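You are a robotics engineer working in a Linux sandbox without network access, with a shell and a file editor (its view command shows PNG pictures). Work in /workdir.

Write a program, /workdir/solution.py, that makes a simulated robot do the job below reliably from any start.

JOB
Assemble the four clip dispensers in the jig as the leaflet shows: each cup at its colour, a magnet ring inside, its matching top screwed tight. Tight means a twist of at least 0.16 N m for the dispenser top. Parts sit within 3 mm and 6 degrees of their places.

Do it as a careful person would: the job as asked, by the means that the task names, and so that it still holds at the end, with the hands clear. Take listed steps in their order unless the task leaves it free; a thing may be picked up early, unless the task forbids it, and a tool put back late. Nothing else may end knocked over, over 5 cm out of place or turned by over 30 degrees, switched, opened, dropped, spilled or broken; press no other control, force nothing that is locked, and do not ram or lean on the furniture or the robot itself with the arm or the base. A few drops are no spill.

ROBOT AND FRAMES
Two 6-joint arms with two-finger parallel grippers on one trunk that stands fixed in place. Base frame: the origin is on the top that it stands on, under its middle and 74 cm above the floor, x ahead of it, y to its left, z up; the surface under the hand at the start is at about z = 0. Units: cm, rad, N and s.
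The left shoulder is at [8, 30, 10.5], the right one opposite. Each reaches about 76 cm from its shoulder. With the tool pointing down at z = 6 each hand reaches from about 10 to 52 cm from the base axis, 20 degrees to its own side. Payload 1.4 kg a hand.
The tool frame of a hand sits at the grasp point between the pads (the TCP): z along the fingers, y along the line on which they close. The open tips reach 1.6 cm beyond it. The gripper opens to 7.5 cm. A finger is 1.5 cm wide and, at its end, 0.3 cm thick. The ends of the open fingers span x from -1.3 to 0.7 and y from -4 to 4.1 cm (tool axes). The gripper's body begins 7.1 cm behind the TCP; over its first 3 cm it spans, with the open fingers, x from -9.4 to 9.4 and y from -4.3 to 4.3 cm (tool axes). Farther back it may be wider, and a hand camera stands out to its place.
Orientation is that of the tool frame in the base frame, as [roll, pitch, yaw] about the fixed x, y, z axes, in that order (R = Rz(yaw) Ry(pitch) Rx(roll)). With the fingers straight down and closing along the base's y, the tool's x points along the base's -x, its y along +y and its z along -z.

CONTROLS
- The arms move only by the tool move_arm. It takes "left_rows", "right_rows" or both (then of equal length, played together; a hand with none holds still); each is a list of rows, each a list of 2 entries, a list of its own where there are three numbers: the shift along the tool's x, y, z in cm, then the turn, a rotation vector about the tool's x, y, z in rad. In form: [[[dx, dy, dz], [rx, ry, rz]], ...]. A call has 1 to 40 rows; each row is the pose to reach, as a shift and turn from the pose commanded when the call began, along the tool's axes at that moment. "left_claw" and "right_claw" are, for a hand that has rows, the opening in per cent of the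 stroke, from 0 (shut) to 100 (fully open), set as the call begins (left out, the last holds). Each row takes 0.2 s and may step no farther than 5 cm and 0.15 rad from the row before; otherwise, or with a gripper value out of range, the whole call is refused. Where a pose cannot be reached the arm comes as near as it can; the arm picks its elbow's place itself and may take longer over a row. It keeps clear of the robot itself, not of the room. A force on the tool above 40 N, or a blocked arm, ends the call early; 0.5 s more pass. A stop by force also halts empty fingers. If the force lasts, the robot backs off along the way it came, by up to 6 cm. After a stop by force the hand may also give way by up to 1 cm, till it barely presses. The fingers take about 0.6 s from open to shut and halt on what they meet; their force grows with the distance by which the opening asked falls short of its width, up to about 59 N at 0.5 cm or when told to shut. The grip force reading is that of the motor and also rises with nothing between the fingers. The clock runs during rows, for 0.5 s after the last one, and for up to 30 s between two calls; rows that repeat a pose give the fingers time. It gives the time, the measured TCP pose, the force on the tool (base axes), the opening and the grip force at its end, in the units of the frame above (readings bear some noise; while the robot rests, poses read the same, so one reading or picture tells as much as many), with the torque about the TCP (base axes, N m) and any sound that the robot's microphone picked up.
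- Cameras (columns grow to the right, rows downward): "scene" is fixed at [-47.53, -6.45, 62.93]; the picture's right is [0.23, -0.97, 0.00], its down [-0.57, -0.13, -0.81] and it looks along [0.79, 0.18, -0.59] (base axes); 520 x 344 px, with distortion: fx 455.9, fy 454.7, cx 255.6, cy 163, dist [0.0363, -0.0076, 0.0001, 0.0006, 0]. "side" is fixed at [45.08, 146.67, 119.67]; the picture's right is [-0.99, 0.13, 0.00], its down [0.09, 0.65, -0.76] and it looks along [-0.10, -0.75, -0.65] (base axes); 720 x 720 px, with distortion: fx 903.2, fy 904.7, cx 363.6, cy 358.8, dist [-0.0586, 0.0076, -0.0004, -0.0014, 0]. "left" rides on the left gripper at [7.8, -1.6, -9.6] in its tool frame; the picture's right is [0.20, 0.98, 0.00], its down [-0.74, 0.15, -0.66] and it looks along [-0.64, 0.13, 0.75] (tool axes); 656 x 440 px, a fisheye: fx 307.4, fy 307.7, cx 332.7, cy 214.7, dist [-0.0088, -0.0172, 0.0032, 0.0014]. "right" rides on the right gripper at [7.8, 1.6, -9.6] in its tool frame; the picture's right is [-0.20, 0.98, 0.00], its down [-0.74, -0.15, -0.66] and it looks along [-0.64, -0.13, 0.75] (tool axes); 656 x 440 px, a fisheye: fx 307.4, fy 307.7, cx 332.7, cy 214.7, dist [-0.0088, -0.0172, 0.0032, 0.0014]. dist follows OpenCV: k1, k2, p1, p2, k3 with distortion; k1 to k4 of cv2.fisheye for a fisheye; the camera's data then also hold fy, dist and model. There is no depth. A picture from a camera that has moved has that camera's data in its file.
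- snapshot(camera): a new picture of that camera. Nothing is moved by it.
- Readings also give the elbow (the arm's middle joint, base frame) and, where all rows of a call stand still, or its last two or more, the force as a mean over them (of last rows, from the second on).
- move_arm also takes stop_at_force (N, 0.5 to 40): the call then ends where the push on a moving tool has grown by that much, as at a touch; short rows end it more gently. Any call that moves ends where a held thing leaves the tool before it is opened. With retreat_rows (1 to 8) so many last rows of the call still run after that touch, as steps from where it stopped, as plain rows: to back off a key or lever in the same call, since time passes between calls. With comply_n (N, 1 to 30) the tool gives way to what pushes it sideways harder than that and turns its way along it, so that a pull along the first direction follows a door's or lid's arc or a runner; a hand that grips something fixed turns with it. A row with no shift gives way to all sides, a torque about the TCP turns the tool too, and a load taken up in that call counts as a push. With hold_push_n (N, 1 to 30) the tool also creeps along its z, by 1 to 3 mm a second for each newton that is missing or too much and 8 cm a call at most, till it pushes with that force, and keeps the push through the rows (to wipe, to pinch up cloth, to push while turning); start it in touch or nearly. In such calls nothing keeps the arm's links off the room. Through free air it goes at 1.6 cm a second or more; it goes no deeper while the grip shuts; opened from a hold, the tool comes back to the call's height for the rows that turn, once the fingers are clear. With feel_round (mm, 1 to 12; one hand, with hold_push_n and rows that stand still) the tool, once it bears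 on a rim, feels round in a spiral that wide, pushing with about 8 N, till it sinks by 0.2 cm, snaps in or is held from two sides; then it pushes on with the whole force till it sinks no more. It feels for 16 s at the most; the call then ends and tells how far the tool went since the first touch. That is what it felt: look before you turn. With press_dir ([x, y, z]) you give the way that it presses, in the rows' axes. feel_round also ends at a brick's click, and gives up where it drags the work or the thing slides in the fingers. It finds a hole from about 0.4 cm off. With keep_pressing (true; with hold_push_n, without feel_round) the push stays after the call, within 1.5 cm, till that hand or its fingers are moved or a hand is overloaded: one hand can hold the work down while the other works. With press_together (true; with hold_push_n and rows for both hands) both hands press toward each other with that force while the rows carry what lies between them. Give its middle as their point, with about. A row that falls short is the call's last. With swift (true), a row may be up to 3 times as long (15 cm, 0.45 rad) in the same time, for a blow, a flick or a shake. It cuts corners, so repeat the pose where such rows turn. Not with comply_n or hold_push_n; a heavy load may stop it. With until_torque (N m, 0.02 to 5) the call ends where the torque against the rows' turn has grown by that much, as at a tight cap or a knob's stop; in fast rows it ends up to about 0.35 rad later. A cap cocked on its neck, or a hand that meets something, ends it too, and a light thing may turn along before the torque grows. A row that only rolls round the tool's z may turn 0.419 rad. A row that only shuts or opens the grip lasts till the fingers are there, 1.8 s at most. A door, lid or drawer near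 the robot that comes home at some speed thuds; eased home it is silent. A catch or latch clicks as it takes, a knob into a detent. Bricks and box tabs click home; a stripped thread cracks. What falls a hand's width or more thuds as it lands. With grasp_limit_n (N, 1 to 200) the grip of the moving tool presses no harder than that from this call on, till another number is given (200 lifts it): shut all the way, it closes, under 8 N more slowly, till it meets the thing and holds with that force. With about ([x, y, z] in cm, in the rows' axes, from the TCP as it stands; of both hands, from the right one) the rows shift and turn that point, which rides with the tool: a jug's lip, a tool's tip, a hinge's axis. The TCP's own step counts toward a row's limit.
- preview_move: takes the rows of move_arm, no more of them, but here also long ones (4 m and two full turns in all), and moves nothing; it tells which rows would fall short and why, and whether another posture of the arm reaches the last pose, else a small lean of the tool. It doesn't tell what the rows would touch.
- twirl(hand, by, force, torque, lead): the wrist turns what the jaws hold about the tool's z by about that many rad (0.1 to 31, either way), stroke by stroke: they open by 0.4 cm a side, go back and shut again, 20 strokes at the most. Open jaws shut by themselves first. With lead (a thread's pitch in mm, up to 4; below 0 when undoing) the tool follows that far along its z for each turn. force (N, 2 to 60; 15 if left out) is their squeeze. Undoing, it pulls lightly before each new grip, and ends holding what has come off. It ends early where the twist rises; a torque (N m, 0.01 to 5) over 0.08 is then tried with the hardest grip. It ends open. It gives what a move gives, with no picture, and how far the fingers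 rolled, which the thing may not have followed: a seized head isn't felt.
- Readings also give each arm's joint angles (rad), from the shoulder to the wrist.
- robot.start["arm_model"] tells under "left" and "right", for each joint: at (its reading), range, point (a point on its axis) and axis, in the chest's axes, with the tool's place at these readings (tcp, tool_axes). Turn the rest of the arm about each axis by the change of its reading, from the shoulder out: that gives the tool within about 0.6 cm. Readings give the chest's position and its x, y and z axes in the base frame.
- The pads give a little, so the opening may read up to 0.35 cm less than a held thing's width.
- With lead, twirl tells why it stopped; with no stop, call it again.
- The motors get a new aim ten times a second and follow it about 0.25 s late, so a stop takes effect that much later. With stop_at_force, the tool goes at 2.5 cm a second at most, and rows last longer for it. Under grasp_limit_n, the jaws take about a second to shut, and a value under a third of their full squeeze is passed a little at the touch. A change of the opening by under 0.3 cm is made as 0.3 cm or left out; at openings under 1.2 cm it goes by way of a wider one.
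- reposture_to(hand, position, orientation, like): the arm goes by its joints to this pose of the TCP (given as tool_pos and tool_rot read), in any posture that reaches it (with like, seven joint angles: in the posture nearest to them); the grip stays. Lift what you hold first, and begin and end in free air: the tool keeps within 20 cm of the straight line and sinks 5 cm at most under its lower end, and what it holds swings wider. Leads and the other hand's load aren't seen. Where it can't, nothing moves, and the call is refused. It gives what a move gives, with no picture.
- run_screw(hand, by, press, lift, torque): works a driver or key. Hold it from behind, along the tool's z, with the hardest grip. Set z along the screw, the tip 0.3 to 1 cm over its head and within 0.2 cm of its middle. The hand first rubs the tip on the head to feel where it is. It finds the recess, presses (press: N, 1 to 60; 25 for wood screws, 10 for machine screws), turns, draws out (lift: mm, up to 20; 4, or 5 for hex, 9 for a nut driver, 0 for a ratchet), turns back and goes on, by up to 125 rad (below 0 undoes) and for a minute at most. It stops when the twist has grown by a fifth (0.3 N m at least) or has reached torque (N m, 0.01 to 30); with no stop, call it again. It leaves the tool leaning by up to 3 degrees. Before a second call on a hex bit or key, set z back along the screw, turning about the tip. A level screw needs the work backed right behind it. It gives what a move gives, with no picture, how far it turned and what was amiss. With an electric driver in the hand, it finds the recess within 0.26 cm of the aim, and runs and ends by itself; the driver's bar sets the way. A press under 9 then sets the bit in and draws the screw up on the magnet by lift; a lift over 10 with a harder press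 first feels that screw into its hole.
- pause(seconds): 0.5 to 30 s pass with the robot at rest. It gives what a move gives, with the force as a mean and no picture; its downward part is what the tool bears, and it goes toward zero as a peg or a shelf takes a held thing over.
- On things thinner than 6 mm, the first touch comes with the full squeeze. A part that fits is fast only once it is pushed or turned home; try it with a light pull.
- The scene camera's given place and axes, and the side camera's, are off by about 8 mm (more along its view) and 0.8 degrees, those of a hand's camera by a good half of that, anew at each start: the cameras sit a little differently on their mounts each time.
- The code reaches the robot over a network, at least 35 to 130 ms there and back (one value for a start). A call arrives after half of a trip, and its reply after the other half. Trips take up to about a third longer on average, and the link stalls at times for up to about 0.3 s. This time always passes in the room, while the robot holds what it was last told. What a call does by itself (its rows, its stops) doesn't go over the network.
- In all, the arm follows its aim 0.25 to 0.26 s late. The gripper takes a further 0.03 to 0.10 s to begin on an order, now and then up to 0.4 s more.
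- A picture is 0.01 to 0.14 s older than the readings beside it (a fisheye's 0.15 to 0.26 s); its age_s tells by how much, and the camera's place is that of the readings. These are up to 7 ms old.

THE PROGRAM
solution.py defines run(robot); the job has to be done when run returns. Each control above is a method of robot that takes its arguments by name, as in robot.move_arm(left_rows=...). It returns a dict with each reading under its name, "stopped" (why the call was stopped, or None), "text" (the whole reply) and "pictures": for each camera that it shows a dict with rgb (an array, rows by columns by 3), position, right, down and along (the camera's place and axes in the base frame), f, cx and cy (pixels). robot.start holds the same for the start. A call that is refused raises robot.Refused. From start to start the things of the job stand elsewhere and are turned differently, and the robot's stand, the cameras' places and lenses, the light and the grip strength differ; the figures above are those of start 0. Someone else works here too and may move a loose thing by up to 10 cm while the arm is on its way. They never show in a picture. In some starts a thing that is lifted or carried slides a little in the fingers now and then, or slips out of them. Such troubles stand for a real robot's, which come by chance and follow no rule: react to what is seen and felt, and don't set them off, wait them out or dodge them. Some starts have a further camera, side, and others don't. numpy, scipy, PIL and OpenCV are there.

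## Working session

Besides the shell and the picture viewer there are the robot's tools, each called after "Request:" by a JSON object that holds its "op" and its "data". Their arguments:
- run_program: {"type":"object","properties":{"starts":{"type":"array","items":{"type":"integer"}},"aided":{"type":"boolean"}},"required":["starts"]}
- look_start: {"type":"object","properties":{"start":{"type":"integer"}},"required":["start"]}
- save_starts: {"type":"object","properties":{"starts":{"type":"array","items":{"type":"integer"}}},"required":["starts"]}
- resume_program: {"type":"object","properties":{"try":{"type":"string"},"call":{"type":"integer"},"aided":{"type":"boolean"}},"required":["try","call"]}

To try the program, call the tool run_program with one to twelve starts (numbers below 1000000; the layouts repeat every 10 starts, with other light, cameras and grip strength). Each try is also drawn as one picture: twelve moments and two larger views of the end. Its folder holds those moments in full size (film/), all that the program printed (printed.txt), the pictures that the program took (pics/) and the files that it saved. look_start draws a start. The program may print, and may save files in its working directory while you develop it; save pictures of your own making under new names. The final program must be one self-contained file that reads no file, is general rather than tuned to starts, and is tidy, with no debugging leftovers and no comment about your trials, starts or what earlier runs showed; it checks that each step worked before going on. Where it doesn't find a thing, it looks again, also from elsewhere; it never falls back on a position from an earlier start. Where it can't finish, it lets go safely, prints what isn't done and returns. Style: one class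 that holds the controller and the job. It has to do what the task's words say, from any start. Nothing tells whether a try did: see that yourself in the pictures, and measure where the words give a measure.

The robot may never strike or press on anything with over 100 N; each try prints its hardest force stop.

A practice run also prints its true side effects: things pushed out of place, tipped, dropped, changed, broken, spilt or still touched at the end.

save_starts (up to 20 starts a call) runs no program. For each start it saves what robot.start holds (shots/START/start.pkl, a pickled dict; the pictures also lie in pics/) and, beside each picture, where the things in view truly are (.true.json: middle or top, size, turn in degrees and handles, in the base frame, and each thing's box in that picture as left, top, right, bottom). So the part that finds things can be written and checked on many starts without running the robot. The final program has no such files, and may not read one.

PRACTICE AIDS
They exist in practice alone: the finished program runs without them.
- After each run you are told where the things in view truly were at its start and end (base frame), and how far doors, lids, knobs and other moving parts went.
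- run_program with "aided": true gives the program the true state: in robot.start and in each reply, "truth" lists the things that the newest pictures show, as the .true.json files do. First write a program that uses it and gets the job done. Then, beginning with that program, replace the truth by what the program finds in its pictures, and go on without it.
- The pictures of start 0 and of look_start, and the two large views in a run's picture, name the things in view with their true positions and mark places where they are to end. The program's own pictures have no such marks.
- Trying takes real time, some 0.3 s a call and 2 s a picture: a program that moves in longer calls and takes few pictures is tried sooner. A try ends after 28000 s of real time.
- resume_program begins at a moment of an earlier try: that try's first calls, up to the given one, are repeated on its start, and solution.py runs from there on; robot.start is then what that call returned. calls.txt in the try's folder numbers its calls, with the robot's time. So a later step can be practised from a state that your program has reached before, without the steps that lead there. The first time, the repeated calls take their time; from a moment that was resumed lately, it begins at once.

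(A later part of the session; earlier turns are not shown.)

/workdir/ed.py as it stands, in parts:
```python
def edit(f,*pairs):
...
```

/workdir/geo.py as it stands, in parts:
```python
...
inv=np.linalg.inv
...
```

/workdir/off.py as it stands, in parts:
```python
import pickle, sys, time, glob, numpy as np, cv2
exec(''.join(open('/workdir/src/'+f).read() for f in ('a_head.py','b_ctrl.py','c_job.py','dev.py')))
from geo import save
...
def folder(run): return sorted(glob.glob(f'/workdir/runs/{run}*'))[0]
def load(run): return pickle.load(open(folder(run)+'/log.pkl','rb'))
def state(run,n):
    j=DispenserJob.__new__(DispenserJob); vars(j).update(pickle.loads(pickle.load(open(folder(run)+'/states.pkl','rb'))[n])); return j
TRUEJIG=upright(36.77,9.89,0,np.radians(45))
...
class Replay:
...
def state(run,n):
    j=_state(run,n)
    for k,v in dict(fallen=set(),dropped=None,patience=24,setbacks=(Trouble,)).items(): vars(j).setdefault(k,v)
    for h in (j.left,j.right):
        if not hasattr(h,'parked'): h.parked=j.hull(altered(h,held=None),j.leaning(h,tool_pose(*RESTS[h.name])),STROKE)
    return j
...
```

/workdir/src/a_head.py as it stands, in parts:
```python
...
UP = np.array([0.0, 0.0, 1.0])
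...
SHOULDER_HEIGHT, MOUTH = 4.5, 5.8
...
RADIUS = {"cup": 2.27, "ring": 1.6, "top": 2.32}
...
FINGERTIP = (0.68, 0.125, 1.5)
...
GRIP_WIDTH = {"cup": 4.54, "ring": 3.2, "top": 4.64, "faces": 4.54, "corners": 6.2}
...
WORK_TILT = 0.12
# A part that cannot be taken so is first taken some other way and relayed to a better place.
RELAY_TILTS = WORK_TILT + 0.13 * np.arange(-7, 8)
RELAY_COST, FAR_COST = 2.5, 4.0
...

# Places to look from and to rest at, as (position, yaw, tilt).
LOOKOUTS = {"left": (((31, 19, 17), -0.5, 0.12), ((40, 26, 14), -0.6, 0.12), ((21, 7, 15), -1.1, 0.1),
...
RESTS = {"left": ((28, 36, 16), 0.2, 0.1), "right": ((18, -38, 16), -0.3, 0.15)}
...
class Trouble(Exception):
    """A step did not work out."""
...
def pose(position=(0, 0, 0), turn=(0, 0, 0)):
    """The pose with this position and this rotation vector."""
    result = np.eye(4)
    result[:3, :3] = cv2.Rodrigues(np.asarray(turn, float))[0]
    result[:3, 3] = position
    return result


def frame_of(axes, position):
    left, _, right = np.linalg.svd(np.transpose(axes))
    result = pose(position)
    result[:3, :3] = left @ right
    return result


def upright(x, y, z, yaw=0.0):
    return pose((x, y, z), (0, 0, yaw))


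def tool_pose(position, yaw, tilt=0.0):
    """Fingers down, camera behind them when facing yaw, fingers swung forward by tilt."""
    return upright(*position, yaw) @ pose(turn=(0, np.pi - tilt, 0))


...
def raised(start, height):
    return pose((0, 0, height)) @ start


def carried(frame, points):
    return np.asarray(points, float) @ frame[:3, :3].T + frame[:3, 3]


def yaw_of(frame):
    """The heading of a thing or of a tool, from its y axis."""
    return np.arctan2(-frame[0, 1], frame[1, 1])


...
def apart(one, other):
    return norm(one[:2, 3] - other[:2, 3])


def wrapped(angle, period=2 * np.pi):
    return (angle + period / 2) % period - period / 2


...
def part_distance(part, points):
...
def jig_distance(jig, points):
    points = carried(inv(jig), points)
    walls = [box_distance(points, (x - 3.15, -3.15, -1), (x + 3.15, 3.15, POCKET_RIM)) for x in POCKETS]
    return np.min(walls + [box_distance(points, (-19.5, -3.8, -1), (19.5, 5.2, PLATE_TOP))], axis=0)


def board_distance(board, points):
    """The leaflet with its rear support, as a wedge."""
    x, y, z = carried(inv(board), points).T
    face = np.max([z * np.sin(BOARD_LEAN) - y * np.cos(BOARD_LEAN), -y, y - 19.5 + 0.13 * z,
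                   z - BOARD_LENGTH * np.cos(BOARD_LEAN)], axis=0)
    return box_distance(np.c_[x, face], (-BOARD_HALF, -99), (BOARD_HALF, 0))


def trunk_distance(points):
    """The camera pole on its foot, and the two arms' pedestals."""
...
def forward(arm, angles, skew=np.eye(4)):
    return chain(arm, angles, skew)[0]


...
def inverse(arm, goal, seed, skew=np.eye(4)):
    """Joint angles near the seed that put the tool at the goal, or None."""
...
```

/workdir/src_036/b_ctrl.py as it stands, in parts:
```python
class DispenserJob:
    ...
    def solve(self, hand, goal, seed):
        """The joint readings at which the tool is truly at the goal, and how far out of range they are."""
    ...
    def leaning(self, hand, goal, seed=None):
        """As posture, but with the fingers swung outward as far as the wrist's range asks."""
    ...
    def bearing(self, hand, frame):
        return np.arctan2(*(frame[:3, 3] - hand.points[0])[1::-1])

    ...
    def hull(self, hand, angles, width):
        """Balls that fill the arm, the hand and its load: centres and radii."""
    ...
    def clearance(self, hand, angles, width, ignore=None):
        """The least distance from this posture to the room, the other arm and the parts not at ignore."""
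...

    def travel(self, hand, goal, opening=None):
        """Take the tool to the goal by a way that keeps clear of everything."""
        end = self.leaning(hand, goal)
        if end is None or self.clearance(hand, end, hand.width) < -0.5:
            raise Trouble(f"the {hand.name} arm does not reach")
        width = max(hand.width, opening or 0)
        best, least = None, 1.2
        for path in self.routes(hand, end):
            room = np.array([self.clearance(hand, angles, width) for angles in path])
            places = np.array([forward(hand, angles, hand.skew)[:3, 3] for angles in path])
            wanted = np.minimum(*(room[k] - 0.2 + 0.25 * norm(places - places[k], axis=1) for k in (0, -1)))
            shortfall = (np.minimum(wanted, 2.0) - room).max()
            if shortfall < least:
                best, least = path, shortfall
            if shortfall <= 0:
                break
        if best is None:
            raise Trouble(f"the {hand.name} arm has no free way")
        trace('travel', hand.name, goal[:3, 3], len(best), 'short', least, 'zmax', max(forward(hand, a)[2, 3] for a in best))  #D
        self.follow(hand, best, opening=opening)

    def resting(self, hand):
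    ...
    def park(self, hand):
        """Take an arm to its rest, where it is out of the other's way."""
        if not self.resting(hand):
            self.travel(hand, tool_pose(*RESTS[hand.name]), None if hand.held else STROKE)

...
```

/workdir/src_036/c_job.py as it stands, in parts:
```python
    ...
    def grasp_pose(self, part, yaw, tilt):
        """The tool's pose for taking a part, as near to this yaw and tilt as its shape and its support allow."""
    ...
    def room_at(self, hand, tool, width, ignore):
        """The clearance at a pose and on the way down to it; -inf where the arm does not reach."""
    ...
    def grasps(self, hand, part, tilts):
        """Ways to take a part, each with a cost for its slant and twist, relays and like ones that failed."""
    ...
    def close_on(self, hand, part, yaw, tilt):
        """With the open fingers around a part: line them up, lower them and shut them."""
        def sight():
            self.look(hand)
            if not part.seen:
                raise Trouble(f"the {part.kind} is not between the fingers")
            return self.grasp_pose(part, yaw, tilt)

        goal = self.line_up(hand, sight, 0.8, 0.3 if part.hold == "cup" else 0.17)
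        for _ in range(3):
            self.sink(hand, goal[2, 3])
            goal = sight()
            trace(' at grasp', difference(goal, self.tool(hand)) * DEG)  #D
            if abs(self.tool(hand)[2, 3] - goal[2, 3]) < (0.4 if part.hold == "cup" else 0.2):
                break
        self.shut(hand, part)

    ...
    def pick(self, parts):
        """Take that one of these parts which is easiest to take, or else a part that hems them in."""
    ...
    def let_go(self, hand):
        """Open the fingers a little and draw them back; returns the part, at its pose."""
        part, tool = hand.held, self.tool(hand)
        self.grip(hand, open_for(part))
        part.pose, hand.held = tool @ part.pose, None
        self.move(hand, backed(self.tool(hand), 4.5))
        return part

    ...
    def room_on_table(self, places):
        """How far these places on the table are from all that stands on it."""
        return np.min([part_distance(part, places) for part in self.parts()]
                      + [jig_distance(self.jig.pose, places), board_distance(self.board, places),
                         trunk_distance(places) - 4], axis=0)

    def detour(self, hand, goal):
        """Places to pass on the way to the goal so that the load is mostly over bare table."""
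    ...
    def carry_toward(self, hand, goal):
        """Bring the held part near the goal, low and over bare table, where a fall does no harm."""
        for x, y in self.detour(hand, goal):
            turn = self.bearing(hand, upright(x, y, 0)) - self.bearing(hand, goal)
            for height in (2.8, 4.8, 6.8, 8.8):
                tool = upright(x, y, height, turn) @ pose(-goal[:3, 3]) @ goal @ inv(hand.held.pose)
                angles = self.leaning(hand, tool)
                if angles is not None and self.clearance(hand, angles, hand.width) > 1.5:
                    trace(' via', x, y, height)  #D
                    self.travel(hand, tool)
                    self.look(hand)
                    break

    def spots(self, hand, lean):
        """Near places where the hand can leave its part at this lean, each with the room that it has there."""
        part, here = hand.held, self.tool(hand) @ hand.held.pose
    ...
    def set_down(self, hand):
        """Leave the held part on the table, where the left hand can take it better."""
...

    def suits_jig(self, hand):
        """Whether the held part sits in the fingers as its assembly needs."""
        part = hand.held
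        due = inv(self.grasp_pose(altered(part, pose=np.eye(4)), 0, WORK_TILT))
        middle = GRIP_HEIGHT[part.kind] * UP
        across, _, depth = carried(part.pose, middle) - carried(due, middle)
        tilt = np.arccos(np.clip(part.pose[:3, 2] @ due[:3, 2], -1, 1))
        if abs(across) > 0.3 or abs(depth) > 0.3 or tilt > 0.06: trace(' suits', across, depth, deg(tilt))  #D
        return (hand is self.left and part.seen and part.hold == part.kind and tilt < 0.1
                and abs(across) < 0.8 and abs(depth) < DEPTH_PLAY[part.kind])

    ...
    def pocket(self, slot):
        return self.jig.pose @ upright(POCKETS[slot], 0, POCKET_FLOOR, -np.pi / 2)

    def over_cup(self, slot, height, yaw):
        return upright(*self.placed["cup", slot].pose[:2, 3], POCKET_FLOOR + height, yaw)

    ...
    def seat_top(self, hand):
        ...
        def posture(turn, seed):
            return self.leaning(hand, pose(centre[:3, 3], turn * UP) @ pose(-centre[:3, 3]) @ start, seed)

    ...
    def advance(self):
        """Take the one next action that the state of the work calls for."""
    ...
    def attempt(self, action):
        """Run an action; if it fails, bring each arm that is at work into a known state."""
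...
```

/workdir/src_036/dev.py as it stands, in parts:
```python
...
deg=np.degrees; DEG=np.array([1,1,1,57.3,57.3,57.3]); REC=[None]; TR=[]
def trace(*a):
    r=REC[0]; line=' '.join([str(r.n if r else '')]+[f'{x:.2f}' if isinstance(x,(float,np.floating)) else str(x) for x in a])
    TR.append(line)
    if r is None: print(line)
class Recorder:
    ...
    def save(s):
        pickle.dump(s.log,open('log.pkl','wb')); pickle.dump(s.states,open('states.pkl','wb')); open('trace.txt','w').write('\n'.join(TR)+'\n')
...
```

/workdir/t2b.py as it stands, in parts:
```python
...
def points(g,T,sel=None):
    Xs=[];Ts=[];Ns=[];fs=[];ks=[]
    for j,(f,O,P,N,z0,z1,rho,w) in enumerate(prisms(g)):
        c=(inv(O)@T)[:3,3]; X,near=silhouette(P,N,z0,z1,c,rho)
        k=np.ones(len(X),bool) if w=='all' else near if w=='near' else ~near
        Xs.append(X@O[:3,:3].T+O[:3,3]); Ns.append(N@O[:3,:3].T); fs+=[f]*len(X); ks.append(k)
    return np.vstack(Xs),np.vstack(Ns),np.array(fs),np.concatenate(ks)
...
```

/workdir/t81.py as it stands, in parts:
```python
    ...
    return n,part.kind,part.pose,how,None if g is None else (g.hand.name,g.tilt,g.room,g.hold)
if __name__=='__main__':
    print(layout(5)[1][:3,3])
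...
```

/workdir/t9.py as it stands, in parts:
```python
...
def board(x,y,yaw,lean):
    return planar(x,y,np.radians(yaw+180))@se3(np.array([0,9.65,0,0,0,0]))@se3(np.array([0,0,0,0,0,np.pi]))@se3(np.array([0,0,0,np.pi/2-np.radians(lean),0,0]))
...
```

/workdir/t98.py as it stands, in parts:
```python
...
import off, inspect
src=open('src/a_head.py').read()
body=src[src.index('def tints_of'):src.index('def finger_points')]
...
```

View /workdir/v/a.png

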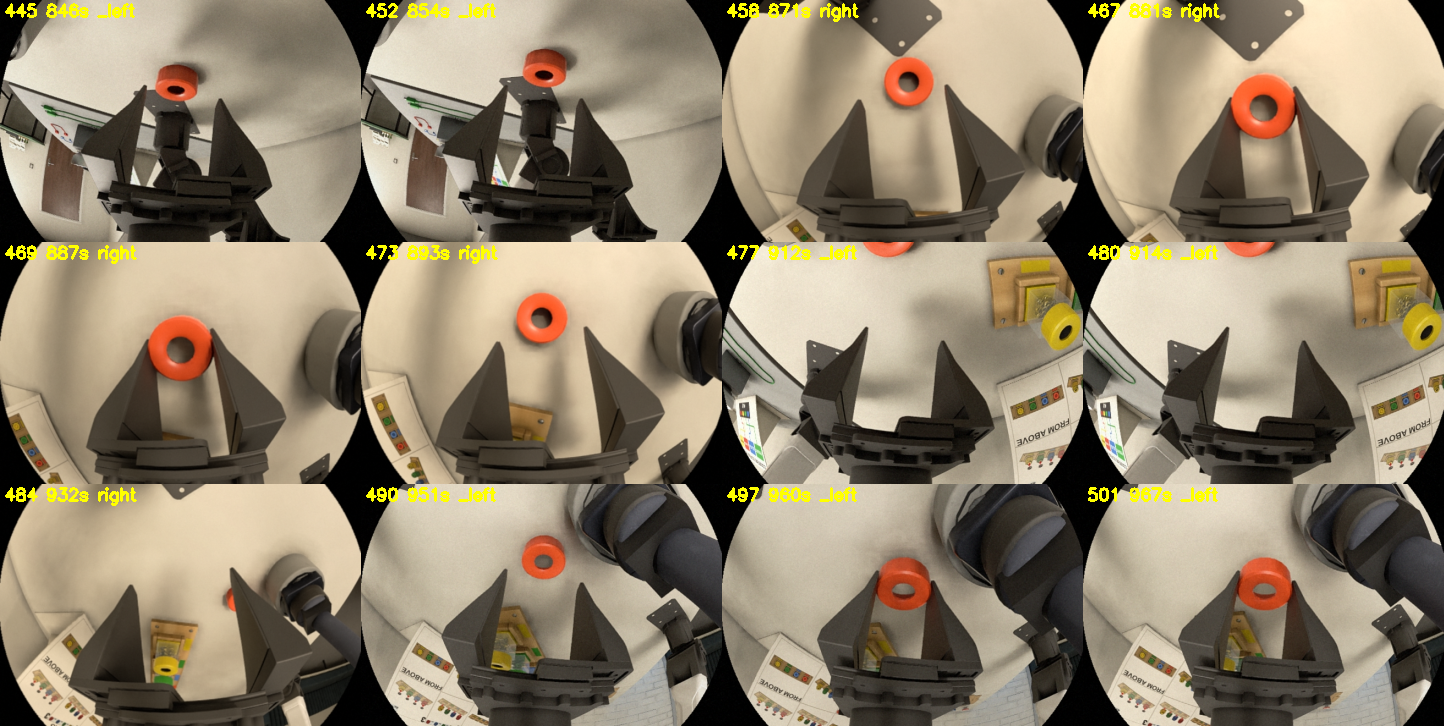

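```bash
cd /workdir && cat > t100.py <<'E'
from off import *
import json
def stuck():
    run='035_start238'; S=pickle.load(open(folder(run)+'/states.pkl','rb'))
    for n in sorted(S,reverse=True):
        j=state(run,n)
        if j.left.held and j.left.held.kind=='top' and len(j.done)==11: break
    j.robot=Replay(run,n); h=j.left
    files=[f for f in sorted(glob.glob('runs/037_start15128/pics/*_left.json'))]
    d=json.load(open(files[-5]))
    cam=frame_of([d[k] for k in ('right','down','along')],d['position'])
    d0=json.load(open(files[0]))
    nominal=pose((7.8,-1.6,-9.6)); nominal[:3,:3]=frame_of([(0.20,0.98,0),(-0.74,0.15,-0.66),(-0.64,0.13,0.75)],(0,0,0))[:3,:3]
    tool=cam@inv(nominal); sk=h.skew; h.skew=np.eye(4); h.angles=j.solve(h,tool,None)[0]; h.skew=sk; h.aim=h.angles
    return j,h
if __name__=='__main__':
    j,h=stuck(); print(h.held.tint,j.tool(h)[:3,3],deg(yaw_of(j.tool(h))),deg(h.angles),deg(h.limits).T,j.clearance(h,h.angles,h.width))
    def follow(hand,path,**k): hand.angles=path[-1]
    j.follow=follow; j.look=lambda h:None
    try: j.seat_top(h)
    except Exception as e: print(repr(e))
    print('\n'.join(TR))
    goal=j.over_cup(0,MOUTH+2.6,yaw_of(j.pocket(0))+0.6); print(j.detour(h,goal))
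E
python3 t100.py
```

```text
red [ 9.15 -3.21  5.91] 22.015775701626165 [ 81.48  11.88 104.97  62.15  96.2  103.47] [[-148.  -88.    2.  -88.    2. -118.]
 [ 173.  118.  175.   88.  178.  118.]] 1.5510687854639107
Trouble('the left arm has no free way')
460 OVER top red 35.00
460  via 13.99 -4.08 2.80
[(np.float64(13.986348273296093), np.float64(-4.081958959336166)), (np.float64(13.966790588125473), np.float64(11.653937824564668)), (np.float64(35.88405118907859), np.float64(27.592559180924862))]
```

```bash
cd /workdir && PYTHONPATH=. python3 - <<'E'
from ed import edit
edit('b_ctrl.py','''    def travel(self, hand, goal, opening=None):
        """Take the tool to the goal by a way that keeps clear of everything."""
        end = self.leaning(hand, goal)
        if end is None or self.clearance(hand, end, hand.width) < -0.5:
            raise Trouble(f"the {hand.name} arm does not reach")
        width = max(hand.width, opening or 0)
        best, least = None, 1.2
''','''    def free_way(self, hand, goal, width):
        """Postures that take the tool to the goal and keep clear of everything, or None."""
        end = self.leaning(hand, goal)
        if end is None or self.clearance(hand, end, hand.width) < -0.5:
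            raise Trouble(f"the {hand.name} arm does not reach")
        best, least = None, 1.2
''','''        if best is None:
            raise Trouble(f"the {hand.name} arm has no free way")
        trace('travel', hand.name, goal[:3, 3], len(best), 'short', least, 'zmax', max(forward(hand, a)[2, 3] for a in best))  #D
        self.follow(hand, best, opening=opening)
''','''        trace('travel', hand.name, goal[:3, 3], len(best or []), 'short', least, 'zmax', max(forward(hand, a)[2, 3] for a in best or [end]))  #D
        return best

    def travel(self, hand, goal, opening=None):
        """Take the tool to the goal by a free way, which may have to lead over the arm's rest."""
        width = max(hand.width, opening or 0)
        path = self.free_way(hand, goal, width)
        retreat = None if path else self.free_way(hand, tool_pose(*RESTS[hand.name]), hand.width)
        if retreat:
            self.follow(hand, retreat)
            path = self.free_way(hand, goal, width)
        if path is None:
            raise Trouble(f"the {hand.name} arm has no free way")
        self.follow(hand, path, opening=opening)
''')
edit('c_job.py','''                if angles is not None and self.clearance(hand, angles, hand.width) > 1.5:
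                    trace(' via', x, y, height)  #D
                    self.travel(hand, tool)
                    self.look(hand)
                    break
''','''                if angles is not None and self.clearance(hand, angles, hand.width) > 1.5:
                    trace(' via', x, y, height)  #D
                    path = self.free_way(hand, tool, hand.width)
                    if path:
                        self.follow(hand, path)
                        self.look(hand)
                    break
''','''    def suits_jig(self, hand):''','''    def shed(self, hand):
        """Lower the held part onto the table right below it, and let go."""
        lowest = self.hull(hand, hand.angles, hand.width)[0][:, 2].min()
        self.travel(hand, raised(self.tool(hand), -lowest))
        self.loose.append(self.let_go(hand))

    def suits_jig(self, hand):''','''            for _ in range(3):
                if hand.held:
                    self.attempt(lambda: self.set_down(hand))
            self.attempt(lambda: self.park(hand))
''','''            for put_down in (self.set_down, self.set_down, self.shed):
                if hand.held:
                    self.attempt(lambda: put_down(hand))
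                self.attempt(lambda: self.park(hand))
''')
E
python3 t100.py; nproc
cat > t101.py <<'E'
from off import *
import collections, multiprocessing as mp, os
def one(seed):
    rng=np.random.default_rng(seed); kind=sys.argv[1]
    run='035_start%d'%rng.choice([209,230,231,232,233,235,237,238]); S=pickle.load(open(folder(run)+'/states.pkl','rb'))
    want={'cup':rng.integers(0,4),'ring':rng.integers(4,8),'top':rng.integers(8,12)}[kind]
    for n in sorted(S):
        j=state(run,n)
        if len(j.done)==want and not j.left.held and not j.right.held: break
    j.robot=Replay(run,n)
    parts=[p for p in j.loose if p.kind==kind]
    if not parts: return 'none',None
    p=parts[rng.integers(len(parts))]
    for _ in range(200):
        r,a=10*np.sqrt(rng.random()),rng.random()*2*np.pi
        xy=p.pose[:2,3]+r*np.array([np.cos(a),np.sin(a)])
        if kind!='cup' and rng.random()<0.6: xy=np.array([rng.uniform(0,18),rng.uniform(-22,22)])
        pt=np.array([[*xy,0.5]]); R=RADIUS[kind]*(1.4 if kind=='cup' else 1)+0.2
        if min([trunk_distance(pt)[0],jig_distance(j.jig.pose,pt)[0],board_distance(j.board,pt)[0]]+[part_distance(o,pt)[0] for o in j.parts() if o is not p])>R: break
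    p.pose=upright(*xy,0,yaw_of(p.pose))
    def follow(hand,path,opening=None,**k):
        hand.angles=hand.aim=path[-1]
        if opening: hand.width=opening
    def look(h):
        for q in j.parts(): q.seen=True
    def close_on(h,part,yaw,tilt):
        h.angles=j.posture(h,j.grasp_pose(part,yaw,tilt),h.angles); h.width=GRIP_WIDTH[part.hold]-.1
    def grip(h,o,**k): h.width=o
    class Done(Exception): pass
    def lower(*a,**k): raise Done
    j.follow=follow; j.look=look; j.scan=lambda v:None; j.close_on=close_on; j.grip=grip; j.lower_into=lower; j.anchor=lambda h:None
    j.barred=lambda h,t:False
    j.loose=[q for q in j.loose]; pick=j.pick; troubles=[]
    j.pick=lambda parts:pick([min(parts,key=lambda q:(q.tint!=p.tint,apart(q.pose,p.pose)))])
    for k in range(8):
        try: j.advance()
        except Done: return 'ok',(troubles,sum(' 0 short' in l for l in TR),run,want,xy.round(1).tolist(),seed)
        except Trouble as t:
            troubles.append(str(t))
            if 'can be reached' in str(t): break
    return 'FAIL',(troubles,sum(' 0 short' in l for l in TR),run,want,xy.round(1).tolist(),seed)
if __name__=='__main__':
    with mp.Pool(os.cpu_count()) as P: R=P.map(one,range(int(sys.argv[2]),int(sys.argv[3])),1)
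    print(collections.Counter(r[0] for r in R))
    for r in R:
        if r[1] and (r[0]=='FAIL' or r[1][0] or r[1][1]): print(r[0],dict(collections.Counter(r[1][0])),*r[1][1:])
E
export OMP_NUM_THREADS=1 OPENBLAS_NUM_THREADS=1; time timeout 550 python3 t101.py top 0 60
```

```text
red [ 9.15 -3.21  5.91] 22.015775701626165 [ 81.48  11.88 104.97  62.15  96.2  103.47] [[-148.  -88.    2.  -88.    2. -118.]
 [ 173.  118.  175.   88.  178.  118.]] 1.5510687854639107
AttributeError("'NoneType' object has no attribute 'jig'")
460 OVER top red 35.00
460  via 13.99 -4.08 2.80
460 travel left [13.89 -3.93  4.7 ] 0 short 1.20 zmax 4.99
460  via 13.97 11.65 2.80
460 travel left [13.84 11.79  4.7 ] 45 short 1.11 zmax 20.09
460  via 35.88 27.59 2.80
460 travel left [35.71 27.54  4.7 ] 18 short -0.20 zmax 4.99
460 travel left [46.22 19.25 11.2 ] 24 short -0.20 zmax 13.00
[]
2
Counter({'ok': 59, 'FAIL': 1})
ok {'the right arm has no free way': 1} 2 035_start238 11 [2.6, 9.6] 15
FAIL {'no top can be reached': 1} 0 035_start238 10 [2.7, -7.6] 32
ok {'the left arm has no free way': 3} 6 035_start238 10 [2.9, -9.9] 39
real	1m5.192s
user	2m4.322s
sys	0m2.159s
```

```bash
cd /workdir && export OMP_NUM_THREADS=1 OPENBLAS_NUM_THREADS=1; time timeout 570 python3 t101.py top 60 460
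```

```text
real	9m30.014s
user	0m0.438s
sys	0m0.071s
```

```bash
cd /workdir && export OMP_NUM_THREADS=1 OPENBLAS_NUM_THREADS=1; time timeout 280 python3 t101.py ring 0 150; time timeout 280 python3 t101.py cup 0 130
```

```text
Counter({'ok': 146, 'FAIL': 4})
ok {'the left arm has no free way': 2} 4 035_start235 4 [4.6, -13.9] 8
ok {'the right arm has no free way': 3} 6 035_start238 5 [0.9, -17.0] 33
ok {'the left arm has no free way': 1} 2 035_start233 6 [5.5, -15.9] 58
FAIL {'the left arm has no free way': 8} 16 035_start237 6 [0.1, 20.8] 59
FAIL {'the left arm has no free way': 8} 16 035_start230 6 [0.5, 19.6] 65
ok {'the right arm has no free way': 2} 4 035_start230 5 [0.1, 10.9] 74
ok {'the left arm has no free way': 1} 3 035_start231 6 [0.4, -11.2] 98
ok {'the right arm has no free way': 1} 2 035_start231 7 [3.7, 16.9] 105
ok {'the left arm has no free way': 2} 4 035_start232 6 [2.3, -14.1] 119
ok {'the right arm has no free way': 1} 2 035_start231 5 [0.5, 12.3] 121
FAIL {'the right arm has no free way': 8} 16 035_start232 7 [3.3, 18.0] 135
FAIL {'no ring can be reached': 1} 1 035_start238 6 [2.3, -6.6] 143
Counter({'ok': 125, 'FAIL': 5})
FAIL {'no cup can be reached': 1} 0 035_start232 3 [71.6, 22.8] 9
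FAIL {'no cup can be reached': 1} 0 035_start231 3 [71.6, 42.5] 21
FAIL {'no cup can be reached': 1} 0 035_start232 1 [74.0, 26.8] 61
FAIL {'no cup can be reached': 1} 0 035_start235 0 [67.8, 23.1] 75
FAIL {'no cup can be reached': 1} 0 035_start231 0 [71.7, 45.1] 126
real	4m6.041s
user	7m42.179s
sys	0m2.474s

real	0m59.911s
user	1m55.533s
sys	0m1.968s
```

```bash
cd /workdir && export OMP_NUM_THREADS=1 OPENBLAS_NUM_THREADS=1; cat t81.py | head -30; cat > t102.py <<'E'
from off import *
for run,want,xy,old in (('035_start232',3,(71.6,22.8),None),('035_start231',3,(71.6,42.5),None),('035_start232',1,(74,26.8),None),('035_start235',0,(67.8,23.1),None),('035_start231',0,(71.7,45.1),None)):
    S=pickle.load(open(folder(run)+'/states.pkl','rb'))
    for n in sorted(S):
        j=state(run,n)
        if len(j.done)==want and not j.left.held and not j.right.held: break
    p=min([p for p in j.loose if p.kind=='cup'],key=lambda p:norm(p.pose[:2,3]-xy)); p.pose=upright(*xy,0,yaw_of(p.pose)); h=j.left
    R=[(j.room_at(h,g.tool,g.opening,p.pose),g.hold,round(deg(g.yaw)),round(g.tilt,2)) for g in j.grasps(h,p,RELAY_TILTS)]
    print(run,xy,'r',round(norm(np.subtract(xy,h.points[0,:2])),1),'rel yaw',round(deg(wrapped(yaw_of(p.pose)-j.bearing(h,p.pose),np.pi/2))),'board',board_distance(j.board,[(*xy,1)]).round(1),sorted(R)[-3:])
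    for g in j.grasps(h,p,RELAY_TILTS[-2:]):
        if abs(wrapped(g.yaw-j.bearing(h,p.pose)))<0.8: print('    ',g.hold,round(deg(wrapped(g.yaw-j.bearing(h,p.pose)))),round(g.tilt,2),[None if a is None else round(deg(a[2])) for a in [inverse(h,g.tool,(0,1.2,.6,.5,1.57,0),h.skew)]],round(j.solve(h,g.tool,None)[1],2))
E
python3 t102.py
```

```text
exec(open('off.py').read())
import json,glob,sys,copy
from multiprocessing import Pool
base=state('028_start165',18); REC[0]=None
base.jig.pose=TRUEJIG
for h in (base.left,base.right): h.skew=np.eye(4); h.ready=True; h.held=None
DispenserJob.barred=lambda s,h,t: False
def layout(n):
    T={}
    for f in glob.glob(f'shots/{n}/pics/*.true.json'):
        for t in json.load(open(f))['things']:
            if 'centre' in t: T[t['name'],tuple(t['centre'])]=t
    P=[]; board=None
    for t in T.values():
        k={'dispenser cup':'cup','magnet ring':'ring','dispenser top':'top'}.get(t['name'])
        if k: P.append(new_part(k,'black' if k=='ring' else COLOURS[sum(p.kind==k for p in P)],upright(*t['centre'][:2],0,np.radians(t['yaw']) if k=='cup' else 0)))
        if t['name']=='leaflet':
            yaw=np.radians(t['yaw']); board=upright(*t['centre'][:2],0,yaw)@pose((0,-BOARD_OFF,0))
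    return P,board
BOARD_OFF=10.0
def case(a):
    n,k,seed=a; rng=np.random.default_rng(seed); j=base; P,j.board=layout(n); part=P[k]; order=['cup','ring','top']
    j.placed={}; j.loose=[p for p in P if p is not part]
    for _ in range(50):
        an,r=rng.uniform(0,7),rng.uniform(6,10); new=pose((r*np.cos(an),r*np.sin(an),0))@part.pose
        c=new[:3,3][None]
        if j.room_on_table(c)[0]>RADIUS[part.kind]+0.8 or (min(jig_distance(j.jig.pose,c)[0],board_distance(j.board,c)[0],trunk_distance(c)[0],*[part_distance(p,c)[0] for p in j.loose])>RADIUS[part.kind]+0.8): break
    part.pose=new@(upright(0,0,0,rng.uniform(-.3,.3)) if part.kind=='cup' else np.eye(4))
    j.loose=[p for p in j.loose if order.index(p.kind)>order.index(part.kind)]+[part]
    if part.kind!='cup':
035_start232 (71.6, 22.8) r 66.0 rel yaw 37 board [8.5] [(np.float64(-7.66145491615803), 'faces', 30, np.float64(1.03)), (np.float64(-0.9698911129679786), 'corners', -15, np.float64(1.03)), (np.float64(-0.8011464900634948), 'corners', -15, np.float64(0.9))]
     cup 37 0.9 [None] 0.12
     cup 37 1.03 [40] -0.64
     faces 37 0.9 [None] 0.12
     faces 37 1.03 [37] -0.58
     corners -8 0.9 [42] -0.67
     corners -8 1.03 [60] -1.0
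035_start231 (71.6, 42.5) r 66.8 rel yaw 15 board [24.9] [(np.float64(0.013023285444036858), 'faces', 26, np.float64(1.03)), (np.float64(0.013023427071713112), 'corners', -19, np.float64(1.03)), (np.float64(0.7106409056093845), 'cup', 26, np.float64(0.9))]
     cup 15 0.9 [26] -0.39
     cup 15 1.03 [52] -0.85
     faces 15 0.9 [None] 0.12
     faces 15 1.03 [50] -0.81
     corners -30 0.9 [None] 0.12
     corners -30 1.03 [39] -0.63
035_start232 (74, 26.8) r 68.1 rel yaw 31 board [13.1] [(-inf, 'faces', 29, np.float64(1.03)), (np.float64(-5.473889527175645), 'cup', 29, np.float64(1.03)), (np.float64(-1.7140015312571024), 'corners', -16, np.float64(1.03))]
     cup 31 0.9 [None] 0.12
     cup 31 1.03 [31] -0.48
     faces 31 0.9 [None] 0.12
     faces 31 1.03 [24] 0.12
     corners -14 0.9 [None] 0.12
     corners -14 1.03 [46] -0.74
035_start235 (67.8, 23.1) r 62.2 rel yaw -32 board [8.7] [(np.float64(-0.36803303700152146), 'corners', 6, np.float64(1.03)), (np.float64(-0.21361405783639054), 'corners', 6, np.float64(0.9)), (np.float64(0.017161862631297486), 'corners', 6, np.float64(0.77))]
     cup -32 0.9 [54] -0.88
     cup -32 1.03 [67] -0.9
     faces -32 0.9 [51] -0.83
     faces -32 1.03 [65] -0.9
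     corners 13 0.9 [65] -1.07
     corners 13 1.03 [77] -1.25
035_start231 (71.7, 45.1) r 67.4 rel yaw 14 board [27.5] [(np.float64(-1.144167037758654), 'cup', 27, np.float64(1.03)), (np.float64(0.01302312560760166), 'faces', 27, np.float64(1.03)), (np.float64(0.013023487119327992), 'corners', -18, np.float64(1.03))]
     cup 14 0.9 [23] 0.12
     cup 14 1.03 [52] -0.85
     faces 14 0.9 [None] 0.12
     faces 14 1.03 [49] -0.8
     corners -31 0.9 [None] 0.12
     corners -31 1.03 [27] -0.42
```

```bash
cd /workdir && export OMP_NUM_THREADS=1 OPENBLAS_NUM_THREADS=1; sed -i "s/want={'cup':rng.integers(0,4)/want={'cup':3/" t101.py; timeout 280 python3 t101.py cup 200 360 | cut -c1-120; PYTHONPATH=. python3 - <<'E'
from ed import edit
edit('a_head.py','RELAY_TILTS = WORK_TILT + 0.13 * np.arange(-7, 8)','RELAY_TILTS = WORK_TILT + 0.13 * np.r_[-7:7, 6.5, 6.75, 7]')
E
timeout 280 python3 t101.py cup 200 360 | cut -c1-120
```

```text
Counter({'ok': 154, 'FAIL': 6})
FAIL {'no cup can be reached': 1} 0 035_start237 3 [73.8, 30.1] 220
FAIL {'no cup can be reached': 1} 0 035_start232 3 [70.0, 20.7] 222
FAIL {'no cup can be reached': 1} 0 035_start232 3 [70.4, 22.7] 321
FAIL {'no cup can be reached': 1} 0 035_start232 3 [73.6, 30.2] 336
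FAIL {'no cup can be reached': 1} 0 035_start231 3 [72.1, 33.6] 337
FAIL {'no cup can be reached': 1} 0 035_start230 3 [67.6, 15.7] 344
Counter({'ok': 157, 'FAIL': 3})
FAIL {'no cup can be reached': 1} 0 035_start232 3 [70.0, 20.7] 222
FAIL {'no cup can be reached': 1} 0 035_start232 3 [70.4, 22.7] 321
FAIL {'no cup can be reached': 1} 0 035_start230 3 [67.6, 15.7] 344
```

```bash
cd /workdir; cat > src/giveup.py <<'E'
class GiveUp(DispenserJob):
    def set_down(self, hand): raise Trouble('forced')
    def work(self):
        k=int(abs(self.board[0,3])*1000)%3
        kind=('cup','ring','top')[k]
        parts=[p for p in self.loose if p.kind==kind]
        if kind=='top': parts=[min(parts,key=lambda p:p.pose[1,3])]
        for _ in range(3):
            if not (self.left.held or self.right.held): self.attempt(lambda: self.pick(parts))
        print('held',[(h.name,h.held.kind) for h in (self.left,self.right) if h.held])
def run(robot):
    rec=Recorder(robot); j=GiveUp(rec)
    try: j.run()
    except Exception: print(traceback.format_exc()[-300:])
    finally: print([l for l in TR if 'TROUBLE' in l or 'STOP' in l]); rec.save()
E
./mk giveup
```

```text
(no output)
```

Request:
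{"op": "run_program", "data": {"starts": [1,2,6,7], "aided": true}}

```text
start 1: the program ran to its end; ended at 81 s after 38 calls; force stops 0; side effects: disp top red is still touched; picture: runs/038_start1/film.png
truly, at the start (base frame, cm): dispenser cup middle [45.2, 40.4, 2.9], turned -113.0 degrees; magnet ring middle [25.8, 29.9, 0.5], turned -57.0 degrees; dispenser cup middle [54.6, 15.8, 2.9], turned -147.0 degrees; magnet ring middle [31.5, 21.4, 0.5], turned -76.0 degrees; dispenser cup middle [64.3, 37.3, 2.9], turned -154.0 degrees; magnet ring middle [28.5, 16.1, 0.5], turned -60.0 degrees; dispenser cup middle [51.7, 28.4, 2.9], turned -124.0 degrees; magnet ring middle [19.4, 3.0, 0.5], turned -23.0 degrees; dispenser top middle [25.3, -17.3, 1.0], turned -12.0 degrees; dispenser top middle [12.4, 0.4, 1.0], turned -32.0 degrees; dispenser top middle [18.8, -5.9, 1.0], turned -69.0 degrees; dispenser top middle [8.1, -9.8, 1.0], turned -39.0 degrees; postal box lid flap middle [55.8, 58.6, 0.2], turned to 0.0 degrees (shut 90.0, open 0.0); leaflet middle [58.0, -4.2, 13.3], turned -139.0 degrees; postal box left lid wing middle [69.4, 56.9, 0.2], turned to 0.0 degrees (shut 90.0, open 0.0); postal box lid middle [61.9, 64.7, 0.2], turned to 0.0 degrees (shut 90.0, open 0.0)
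truly, at the end (base frame, cm): dispenser cup middle [45.2, 40.4, 2.9], turned -113.0 degrees; magnet ring middle [25.8, 29.9, 0.5], turned -57.0 degrees; dispenser cup middle [54.6, 15.8, 2.9], turned -147.0 degrees; magnet ring middle [31.5, 21.4, 0.5], turned -76.0 degrees; dispenser cup middle [64.3, 37.3, 2.9], turned -154.0 degrees; magnet ring middle [28.5, 16.1, 0.5], turned -60.0 degrees; dispenser cup middle [51.7, 28.4, 2.9], turned -124.0 degrees; magnet ring middle [19.4, 3.0, 0.5], turned -23.0 degrees; dispenser top middle [16.8, -38.5, 14.9], turned -62.0 degrees; dispenser top middle [12.4, 0.4, 1.0], turned -32.0 degrees; dispenser top middle [18.8, -5.9, 1.0], turned -69.0 degrees; dispenser top middle [8.1, -9.8, 1.0], turned -39.0 degrees; green lead middle [-17.1, -33.6, 0.2]; postal box lid flap middle [55.8, 58.6, 0.2], turned to 0.0 degrees (shut 90.0, open 0.0)
truly, parts that move: postal box lid flap turns from 90 (shut) to 0 (open) degrees: 0 at the start, 0 to 0 on the way, 0 at the end; postal box left lid wing turns from 90 (shut) to 0 (open) degrees: 0 at the start, 0 to 0 on the way, 0 at the end; postal box lid turns from 90 (shut) to 0 (open) degrees: 0 at the start, 0 to 0 on the way, 0 at the end
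held [('right', 'top')]
Stopped because the right arm does not reach. Not done: the red dispenser's cup, the blue dispenser's cup, the green dispenser's cup, the yellow dispenser's cup, the red dispenser's ring, the blue dispenser's ring, the green dispenser's ring, the yellow dispenser's ring, the red dispenser's top, the blue dispenser's top, the green dispenser's top, the yellow dispenser's top
['27 TROUBLE forced', '32 TROUBLE forced', '35 TROUBLE the right arm does not reach']

start 2: the program ran to its end; ended at 80 s after 40 calls; force stops 0; side effects: disp top red is still touched; picture: runs/038_start2/film.png
truly, at the start (base frame, cm): dispenser cup middle [54.5, 43.5, 2.9], turned -119.0 degrees; magnet ring middle [41.6, 29.3, 0.5], turned -16.0 degrees; dispenser cup middle [54.3, 27.9, 2.9], turned -153.0 degrees; magnet ring middle [33.7, 20.4, 0.5], turned -46.0 degrees; dispenser cup middle [64.4, 27.0, 2.9], turned -149.0 degrees; magnet ring middle [26.2, 16.5, 0.5], turned -32.0 degrees; dispenser cup middle [34.4, 32.7, 2.9], turned -138.0 degrees; magnet ring middle [18.9, 6.9, 0.5], turned -69.0 degrees; dispenser top middle [24.9, -21.7, 1.0], turned -33.0 degrees; dispenser top middle [9.9, 8.8, 1.0], turned -72.0 degrees; dispenser top middle [18.3, -14.1, 1.0], turned -64.0 degrees; dispenser top middle [14.6, -2.7, 1.0], turned -42.0 degrees; leaflet middle [52.7, -0.2, 13.3], turned -128.0 degrees; postal box lid flap middle [55.8, 58.6, 0.2], turned to 0.0 degrees (shut 90.0, open 0.0); postal box lid middle [61.9, 64.7, 0.2], turned to 0.0 degrees (shut 90.0, open 0.0)
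truly, at the end (base frame, cm): dispenser cup middle [54.5, 43.5, 2.9], turned -119.0 degrees; magnet ring middle [41.6, 29.3, 0.5], turned -16.0 degrees; dispenser cup middle [54.3, 27.9, 2.9], turned -153.0 degrees; magnet ring middle [33.7, 20.4, 0.5], turned -46.0 degrees; dispenser cup middle [64.4, 27.0, 2.9], turned -149.0 degrees; magnet ring middle [26.2, 16.5, 0.5], turned -32.0 degrees; dispenser cup middle [34.4, 32.7, 2.9], turned -138.0 degrees; magnet ring middle [18.9, 6.9, 0.5], turned -69.0 degrees; dispenser top middle [18.2, -39.1, 15.0], turned -60.0 degrees; dispenser top middle [9.9, 8.8, 1.0], turned -72.0 degrees; dispenser top middle [18.3, -14.1, 1.0], turned -64.0 degrees; dispenser top middle [14.6, -2.7, 1.0], turned -42.0 degrees; green lead middle [-17.1, -33.6, 0.2]; postal box lid flap middle [55.8, 58.6, 0.2], turned to 0.0 degrees (shut 90.0, open 0.0); leaflet middle [52.7, -0.2, 13.3], turned -128.0 degrees
truly, parts that move: postal box lid flap turns from 90 (shut) to 0 (open) degrees: 0 at the start, 0 to 0 on the way, 0 at the end; postal box lid turns from 90 (shut) to 0 (open) degrees: 0 at the start, 0 to 0 on the way, 0 at the end; postal box left lid wing turns from 90 (shut) to 0 (open) degrees: 0 at the start, 0 to 0 on the way, 0 at the end; postal box right lid wing turns from 90 (shut) to 0 (open) degrees: 0 at the start, 0 to 0 on the way, 0 at the end
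held [('right', 'top')]
Stopped because the right arm does not reach. Not done: the red dispenser's cup, the blue dispenser's cup, the green dispenser's cup, the yellow dispenser's cup, the red dispenser's ring, the blue dispenser's ring, the green dispenser's ring, the yellow dispenser's ring, the red dispenser's top, the blue dispenser's top, the green dispenser's top, the yellow dispenser's top
['29 TROUBLE forced', '34 TROUBLE forced', '37 TROUBLE the right arm does not reach']

start 6: the program ran to its end; ended at 95 s after 40 calls; force stops 0; side effects: none; picture: runs/038_start6/film.png
truly, at the start (base frame, cm): dispenser cup middle [57.5, 40.1, 2.9], turned -176.0 degrees; magnet ring middle [38.2, 25.1, 0.5], turned -13.0 degrees; dispenser cup middle [54.8, 28.1, 2.9], turned -170.0 degrees; magnet ring middle [31.1, 16.9, 0.5], turned -45.0 degrees; dispenser cup middle [65.3, 32.5, 2.9], turned -132.0 degrees; magnet ring middle [29.0, 22.8, 0.5], turned -59.0 degrees; dispenser cup middle [39.3, 35.0, 2.9], turned -117.0 degrees; magnet ring middle [20.3, 8.3, 0.5], turned -11.0 degrees; dispenser top middle [20.4, -25.8, 1.0], turned -77.0 degrees; dispenser top middle [15.6, 2.4, 1.0], turned -13.0 degrees; dispenser top middle [29.2, -9.0, 1.0], turned -60.0 degrees; dispenser top middle [6.5, 9.5, 1.0], turned -34.0 degrees; leaflet middle [60.9, 2.2, 13.3], turned -149.0 degrees; postal box lid flap middle [55.8, 58.6, 0.2], turned to 0.0 degrees (shut 90.0, open 0.0); postal box left lid wing middle [69.4, 56.9, 0.2], turned to 0.0 degrees (shut 90.0, open 0.0); postal box lid middle [61.9, 64.7, 0.2], turned to 0.0 degrees (shut 90.0, open 0.0)
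truly, at the end (base frame, cm): dispenser cup middle [57.5, 40.1, 2.9], turned -176.0 degrees; magnet ring middle [38.2, 25.1, 0.5], turned -13.0 degrees; dispenser cup middle [54.8, 28.1, 2.9], turned -170.0 degrees; magnet ring middle [31.1, 16.9, 0.5], turned -45.0 degrees; dispenser cup middle [65.3, 32.5, 2.9], turned -132.0 degrees; magnet ring middle [27.5, 35.7, 0.5], turned -32.0 degrees; dispenser cup middle [39.3, 35.0, 2.9], turned -117.0 degrees; magnet ring middle [20.3, 8.3, 0.5], turned -11.0 degrees; dispenser top middle [20.4, -25.8, 1.0], turned -77.0 degrees; dispenser top middle [15.6, 2.4, 1.0], turned -13.0 degrees; dispenser top middle [29.2, -9.0, 1.0], turned -60.0 degrees; dispenser top middle [6.5, 9.5, 1.0], turned -34.0 degrees; green lead middle [-17.1, -33.6, 0.2]; postal box lid flap middle [55.8, 58.6, 0.2], turned to 0.0 degrees (shut 90.0, open 0.0)
truly, parts that move: postal box lid flap turns from 90 (shut) to 0 (open) degrees: 0 at the start, 0 to 0 on the way, 0 at the end; postal box left lid wing turns from 90 (shut) to 0 (open) degrees: 0 at the start, 0 to 0 on the way, 0 at the end; postal box lid turns from 90 (shut) to 0 (open) degrees: 0 at the start, 0 to 0 on the way, 0 at the end
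held [('left', 'ring')]
Stopped because forced. Not done: the red dispenser's cup, the blue dispenser's cup, the green dispenser's cup, the yellow dispenser's cup, the red dispenser's ring, the blue dispenser's ring, the green dispenser's ring, the yellow dispenser's ring, the red dispenser's top, the blue dispenser's top, the green dispenser's top, the yellow dispenser's top
['28 TROUBLE forced', '33 TROUBLE forced']

start 7: the program ran to its end; ended at 93 s after 40 calls; force stops 0; side effects: none; picture: runs/038_start7/film.png
truly, at the start (base frame, cm): dispenser cup middle [41.1, 41.1, 2.9], turned 179.0 degrees; magnet ring middle [34.4, 26.5, 0.5], turned -51.0 degrees; dispenser cup middle [54.1, 27.1, 2.9], turned -164.0 degrees; magnet ring middle [34.9, 19.6, 0.5], turned -54.0 degrees; dispenser cup middle [65.4, 34.3, 2.9], turned -99.0 degrees; magnet ring middle [26.9, 15.3, 0.5], turned -23.0 degrees; dispenser cup middle [45.5, 32.7, 2.9], turned -166.0 degrees; magnet ring middle [17.7, 19.3, 0.5], turned -64.0 degrees; dispenser top middle [15.8, -17.8, 1.0], turned -21.0 degrees; dispenser top middle [13.3, 2.8, 1.0], turned -16.0 degrees; dispenser top middle [30.2, -8.8, 1.0], turned -62.0 degrees; dispenser top middle [9.1, -10.3, 1.0], turned -41.0 degrees; leaflet middle [55.9, -5.7, 13.3], turned -140.0 degrees; postal box lid flap middle [55.8, 58.6, 0.2], turned to 0.0 degrees (shut 90.0, open 0.0); postal box left lid wing middle [69.4, 56.9, 0.2], turned to 0.0 degrees (shut 90.0, open 0.0); postal box lid middle [61.9, 64.7, 0.2], turned to 0.0 degrees (shut 90.0, open 0.0)
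truly, at the end (base frame, cm): dispenser cup middle [41.1, 41.1, 2.9], turned 179.0 degrees; magnet ring middle [34.4, 26.5, 0.5], turned -51.0 degrees; dispenser cup middle [54.1, 27.1, 2.9], turned -164.0 degrees; magnet ring middle [34.9, 19.6, 0.5], turned -54.0 degrees; dispenser cup middle [65.4, 34.3, 2.9], turned -99.0 degrees; magnet ring middle [26.9, 15.3, 0.5], turned -23.0 degrees; dispenser cup middle [27.8, 35.5, 2.9], turned -169.0 degrees; magnet ring middle [17.7, 19.3, 0.5], turned -64.0 degrees; dispenser top middle [15.8, -17.8, 1.0], turned -21.0 degrees; dispenser top middle [13.3, 2.8, 1.0], turned -16.0 degrees; dispenser top middle [30.2, -8.8, 1.0], turned -62.0 degrees; dispenser top middle [9.1, -10.3, 1.0], turned -41.0 degrees; green lead middle [-17.1, -33.6, 0.2]; postal box lid flap middle [55.8, 58.6, 0.2], turned to 0.0 degrees (shut 90.0, open 0.0)
truly, parts that move: postal box lid flap turns from 90 (shut) to 0 (open) degrees: 0 at the start, 0 to 0 on the way, 0 at the end; postal box left lid wing turns from 90 (shut) to 0 (open) degrees: 0 at the start, 0 to 0 on the way, 0 at the end; postal box lid turns from 90 (shut) to 0 (open) degrees: 0 at the start, 0 to 0 on the way, 0 at the end
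held [('left', 'cup')]
Stopped because forced. Not done: the red dispenser's cup, the blue dispenser's cup, the green dispenser's cup, the yellow dispenser's cup, the red dispenser's ring, the blue dispenser's ring, the green dispenser's ring, the yellow dispenser's ring, the red dispenser's top, the blue dispenser's top, the green dispenser's top, the yellow dispenser's top
['28 TROUBLE forced', '33 TROUBLE forced']
```

```bash
cd /workdir && PYTHONPATH=. python3 - <<'E'
from ed import edit
edit('c_job.py','''        """Lower the held part onto the table right below it, and let go."""
        lowest = self.hull(hand, hand.angles, hand.width)[0][:, 2].min()
        self.travel(hand, raised(self.tool(hand), -lowest))
''','''        """Lower the held part, however it sits in the fingers, onto a bare place before its arm, and let go."""
        bearings = -hand.side * np.arange(-0.3, 1, 0.15)
        places = np.c_[hand.points[0, :2] + 24 * np.c_[np.cos(bearings), np.sin(bearings)], 0 * bearings]
        barest = self.room_on_table(places).argmax()
        height = max(carried(hand.held.pose, hand.held.outline.points)[:, 2].max(), FINGERTIP[2])
        self.travel(hand, tool_pose(places[barest] + height * UP, bearings[barest]))
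''')
E
sed -i "s/k=int(abs(self.board\[0,3\])\*1000)%3/k=2 if self.board[0,3]<50.5 else 0/" src/giveup.py; sed -i 's/finally: print(\[l for l in TR if .TROUBLE. in l or .STOP. in l\])/finally: print([l for l in TR if "TROUBLE" in l or "STOP" in l])/' src/giveup.py; ./mk giveup
```

```text
(no output)
```

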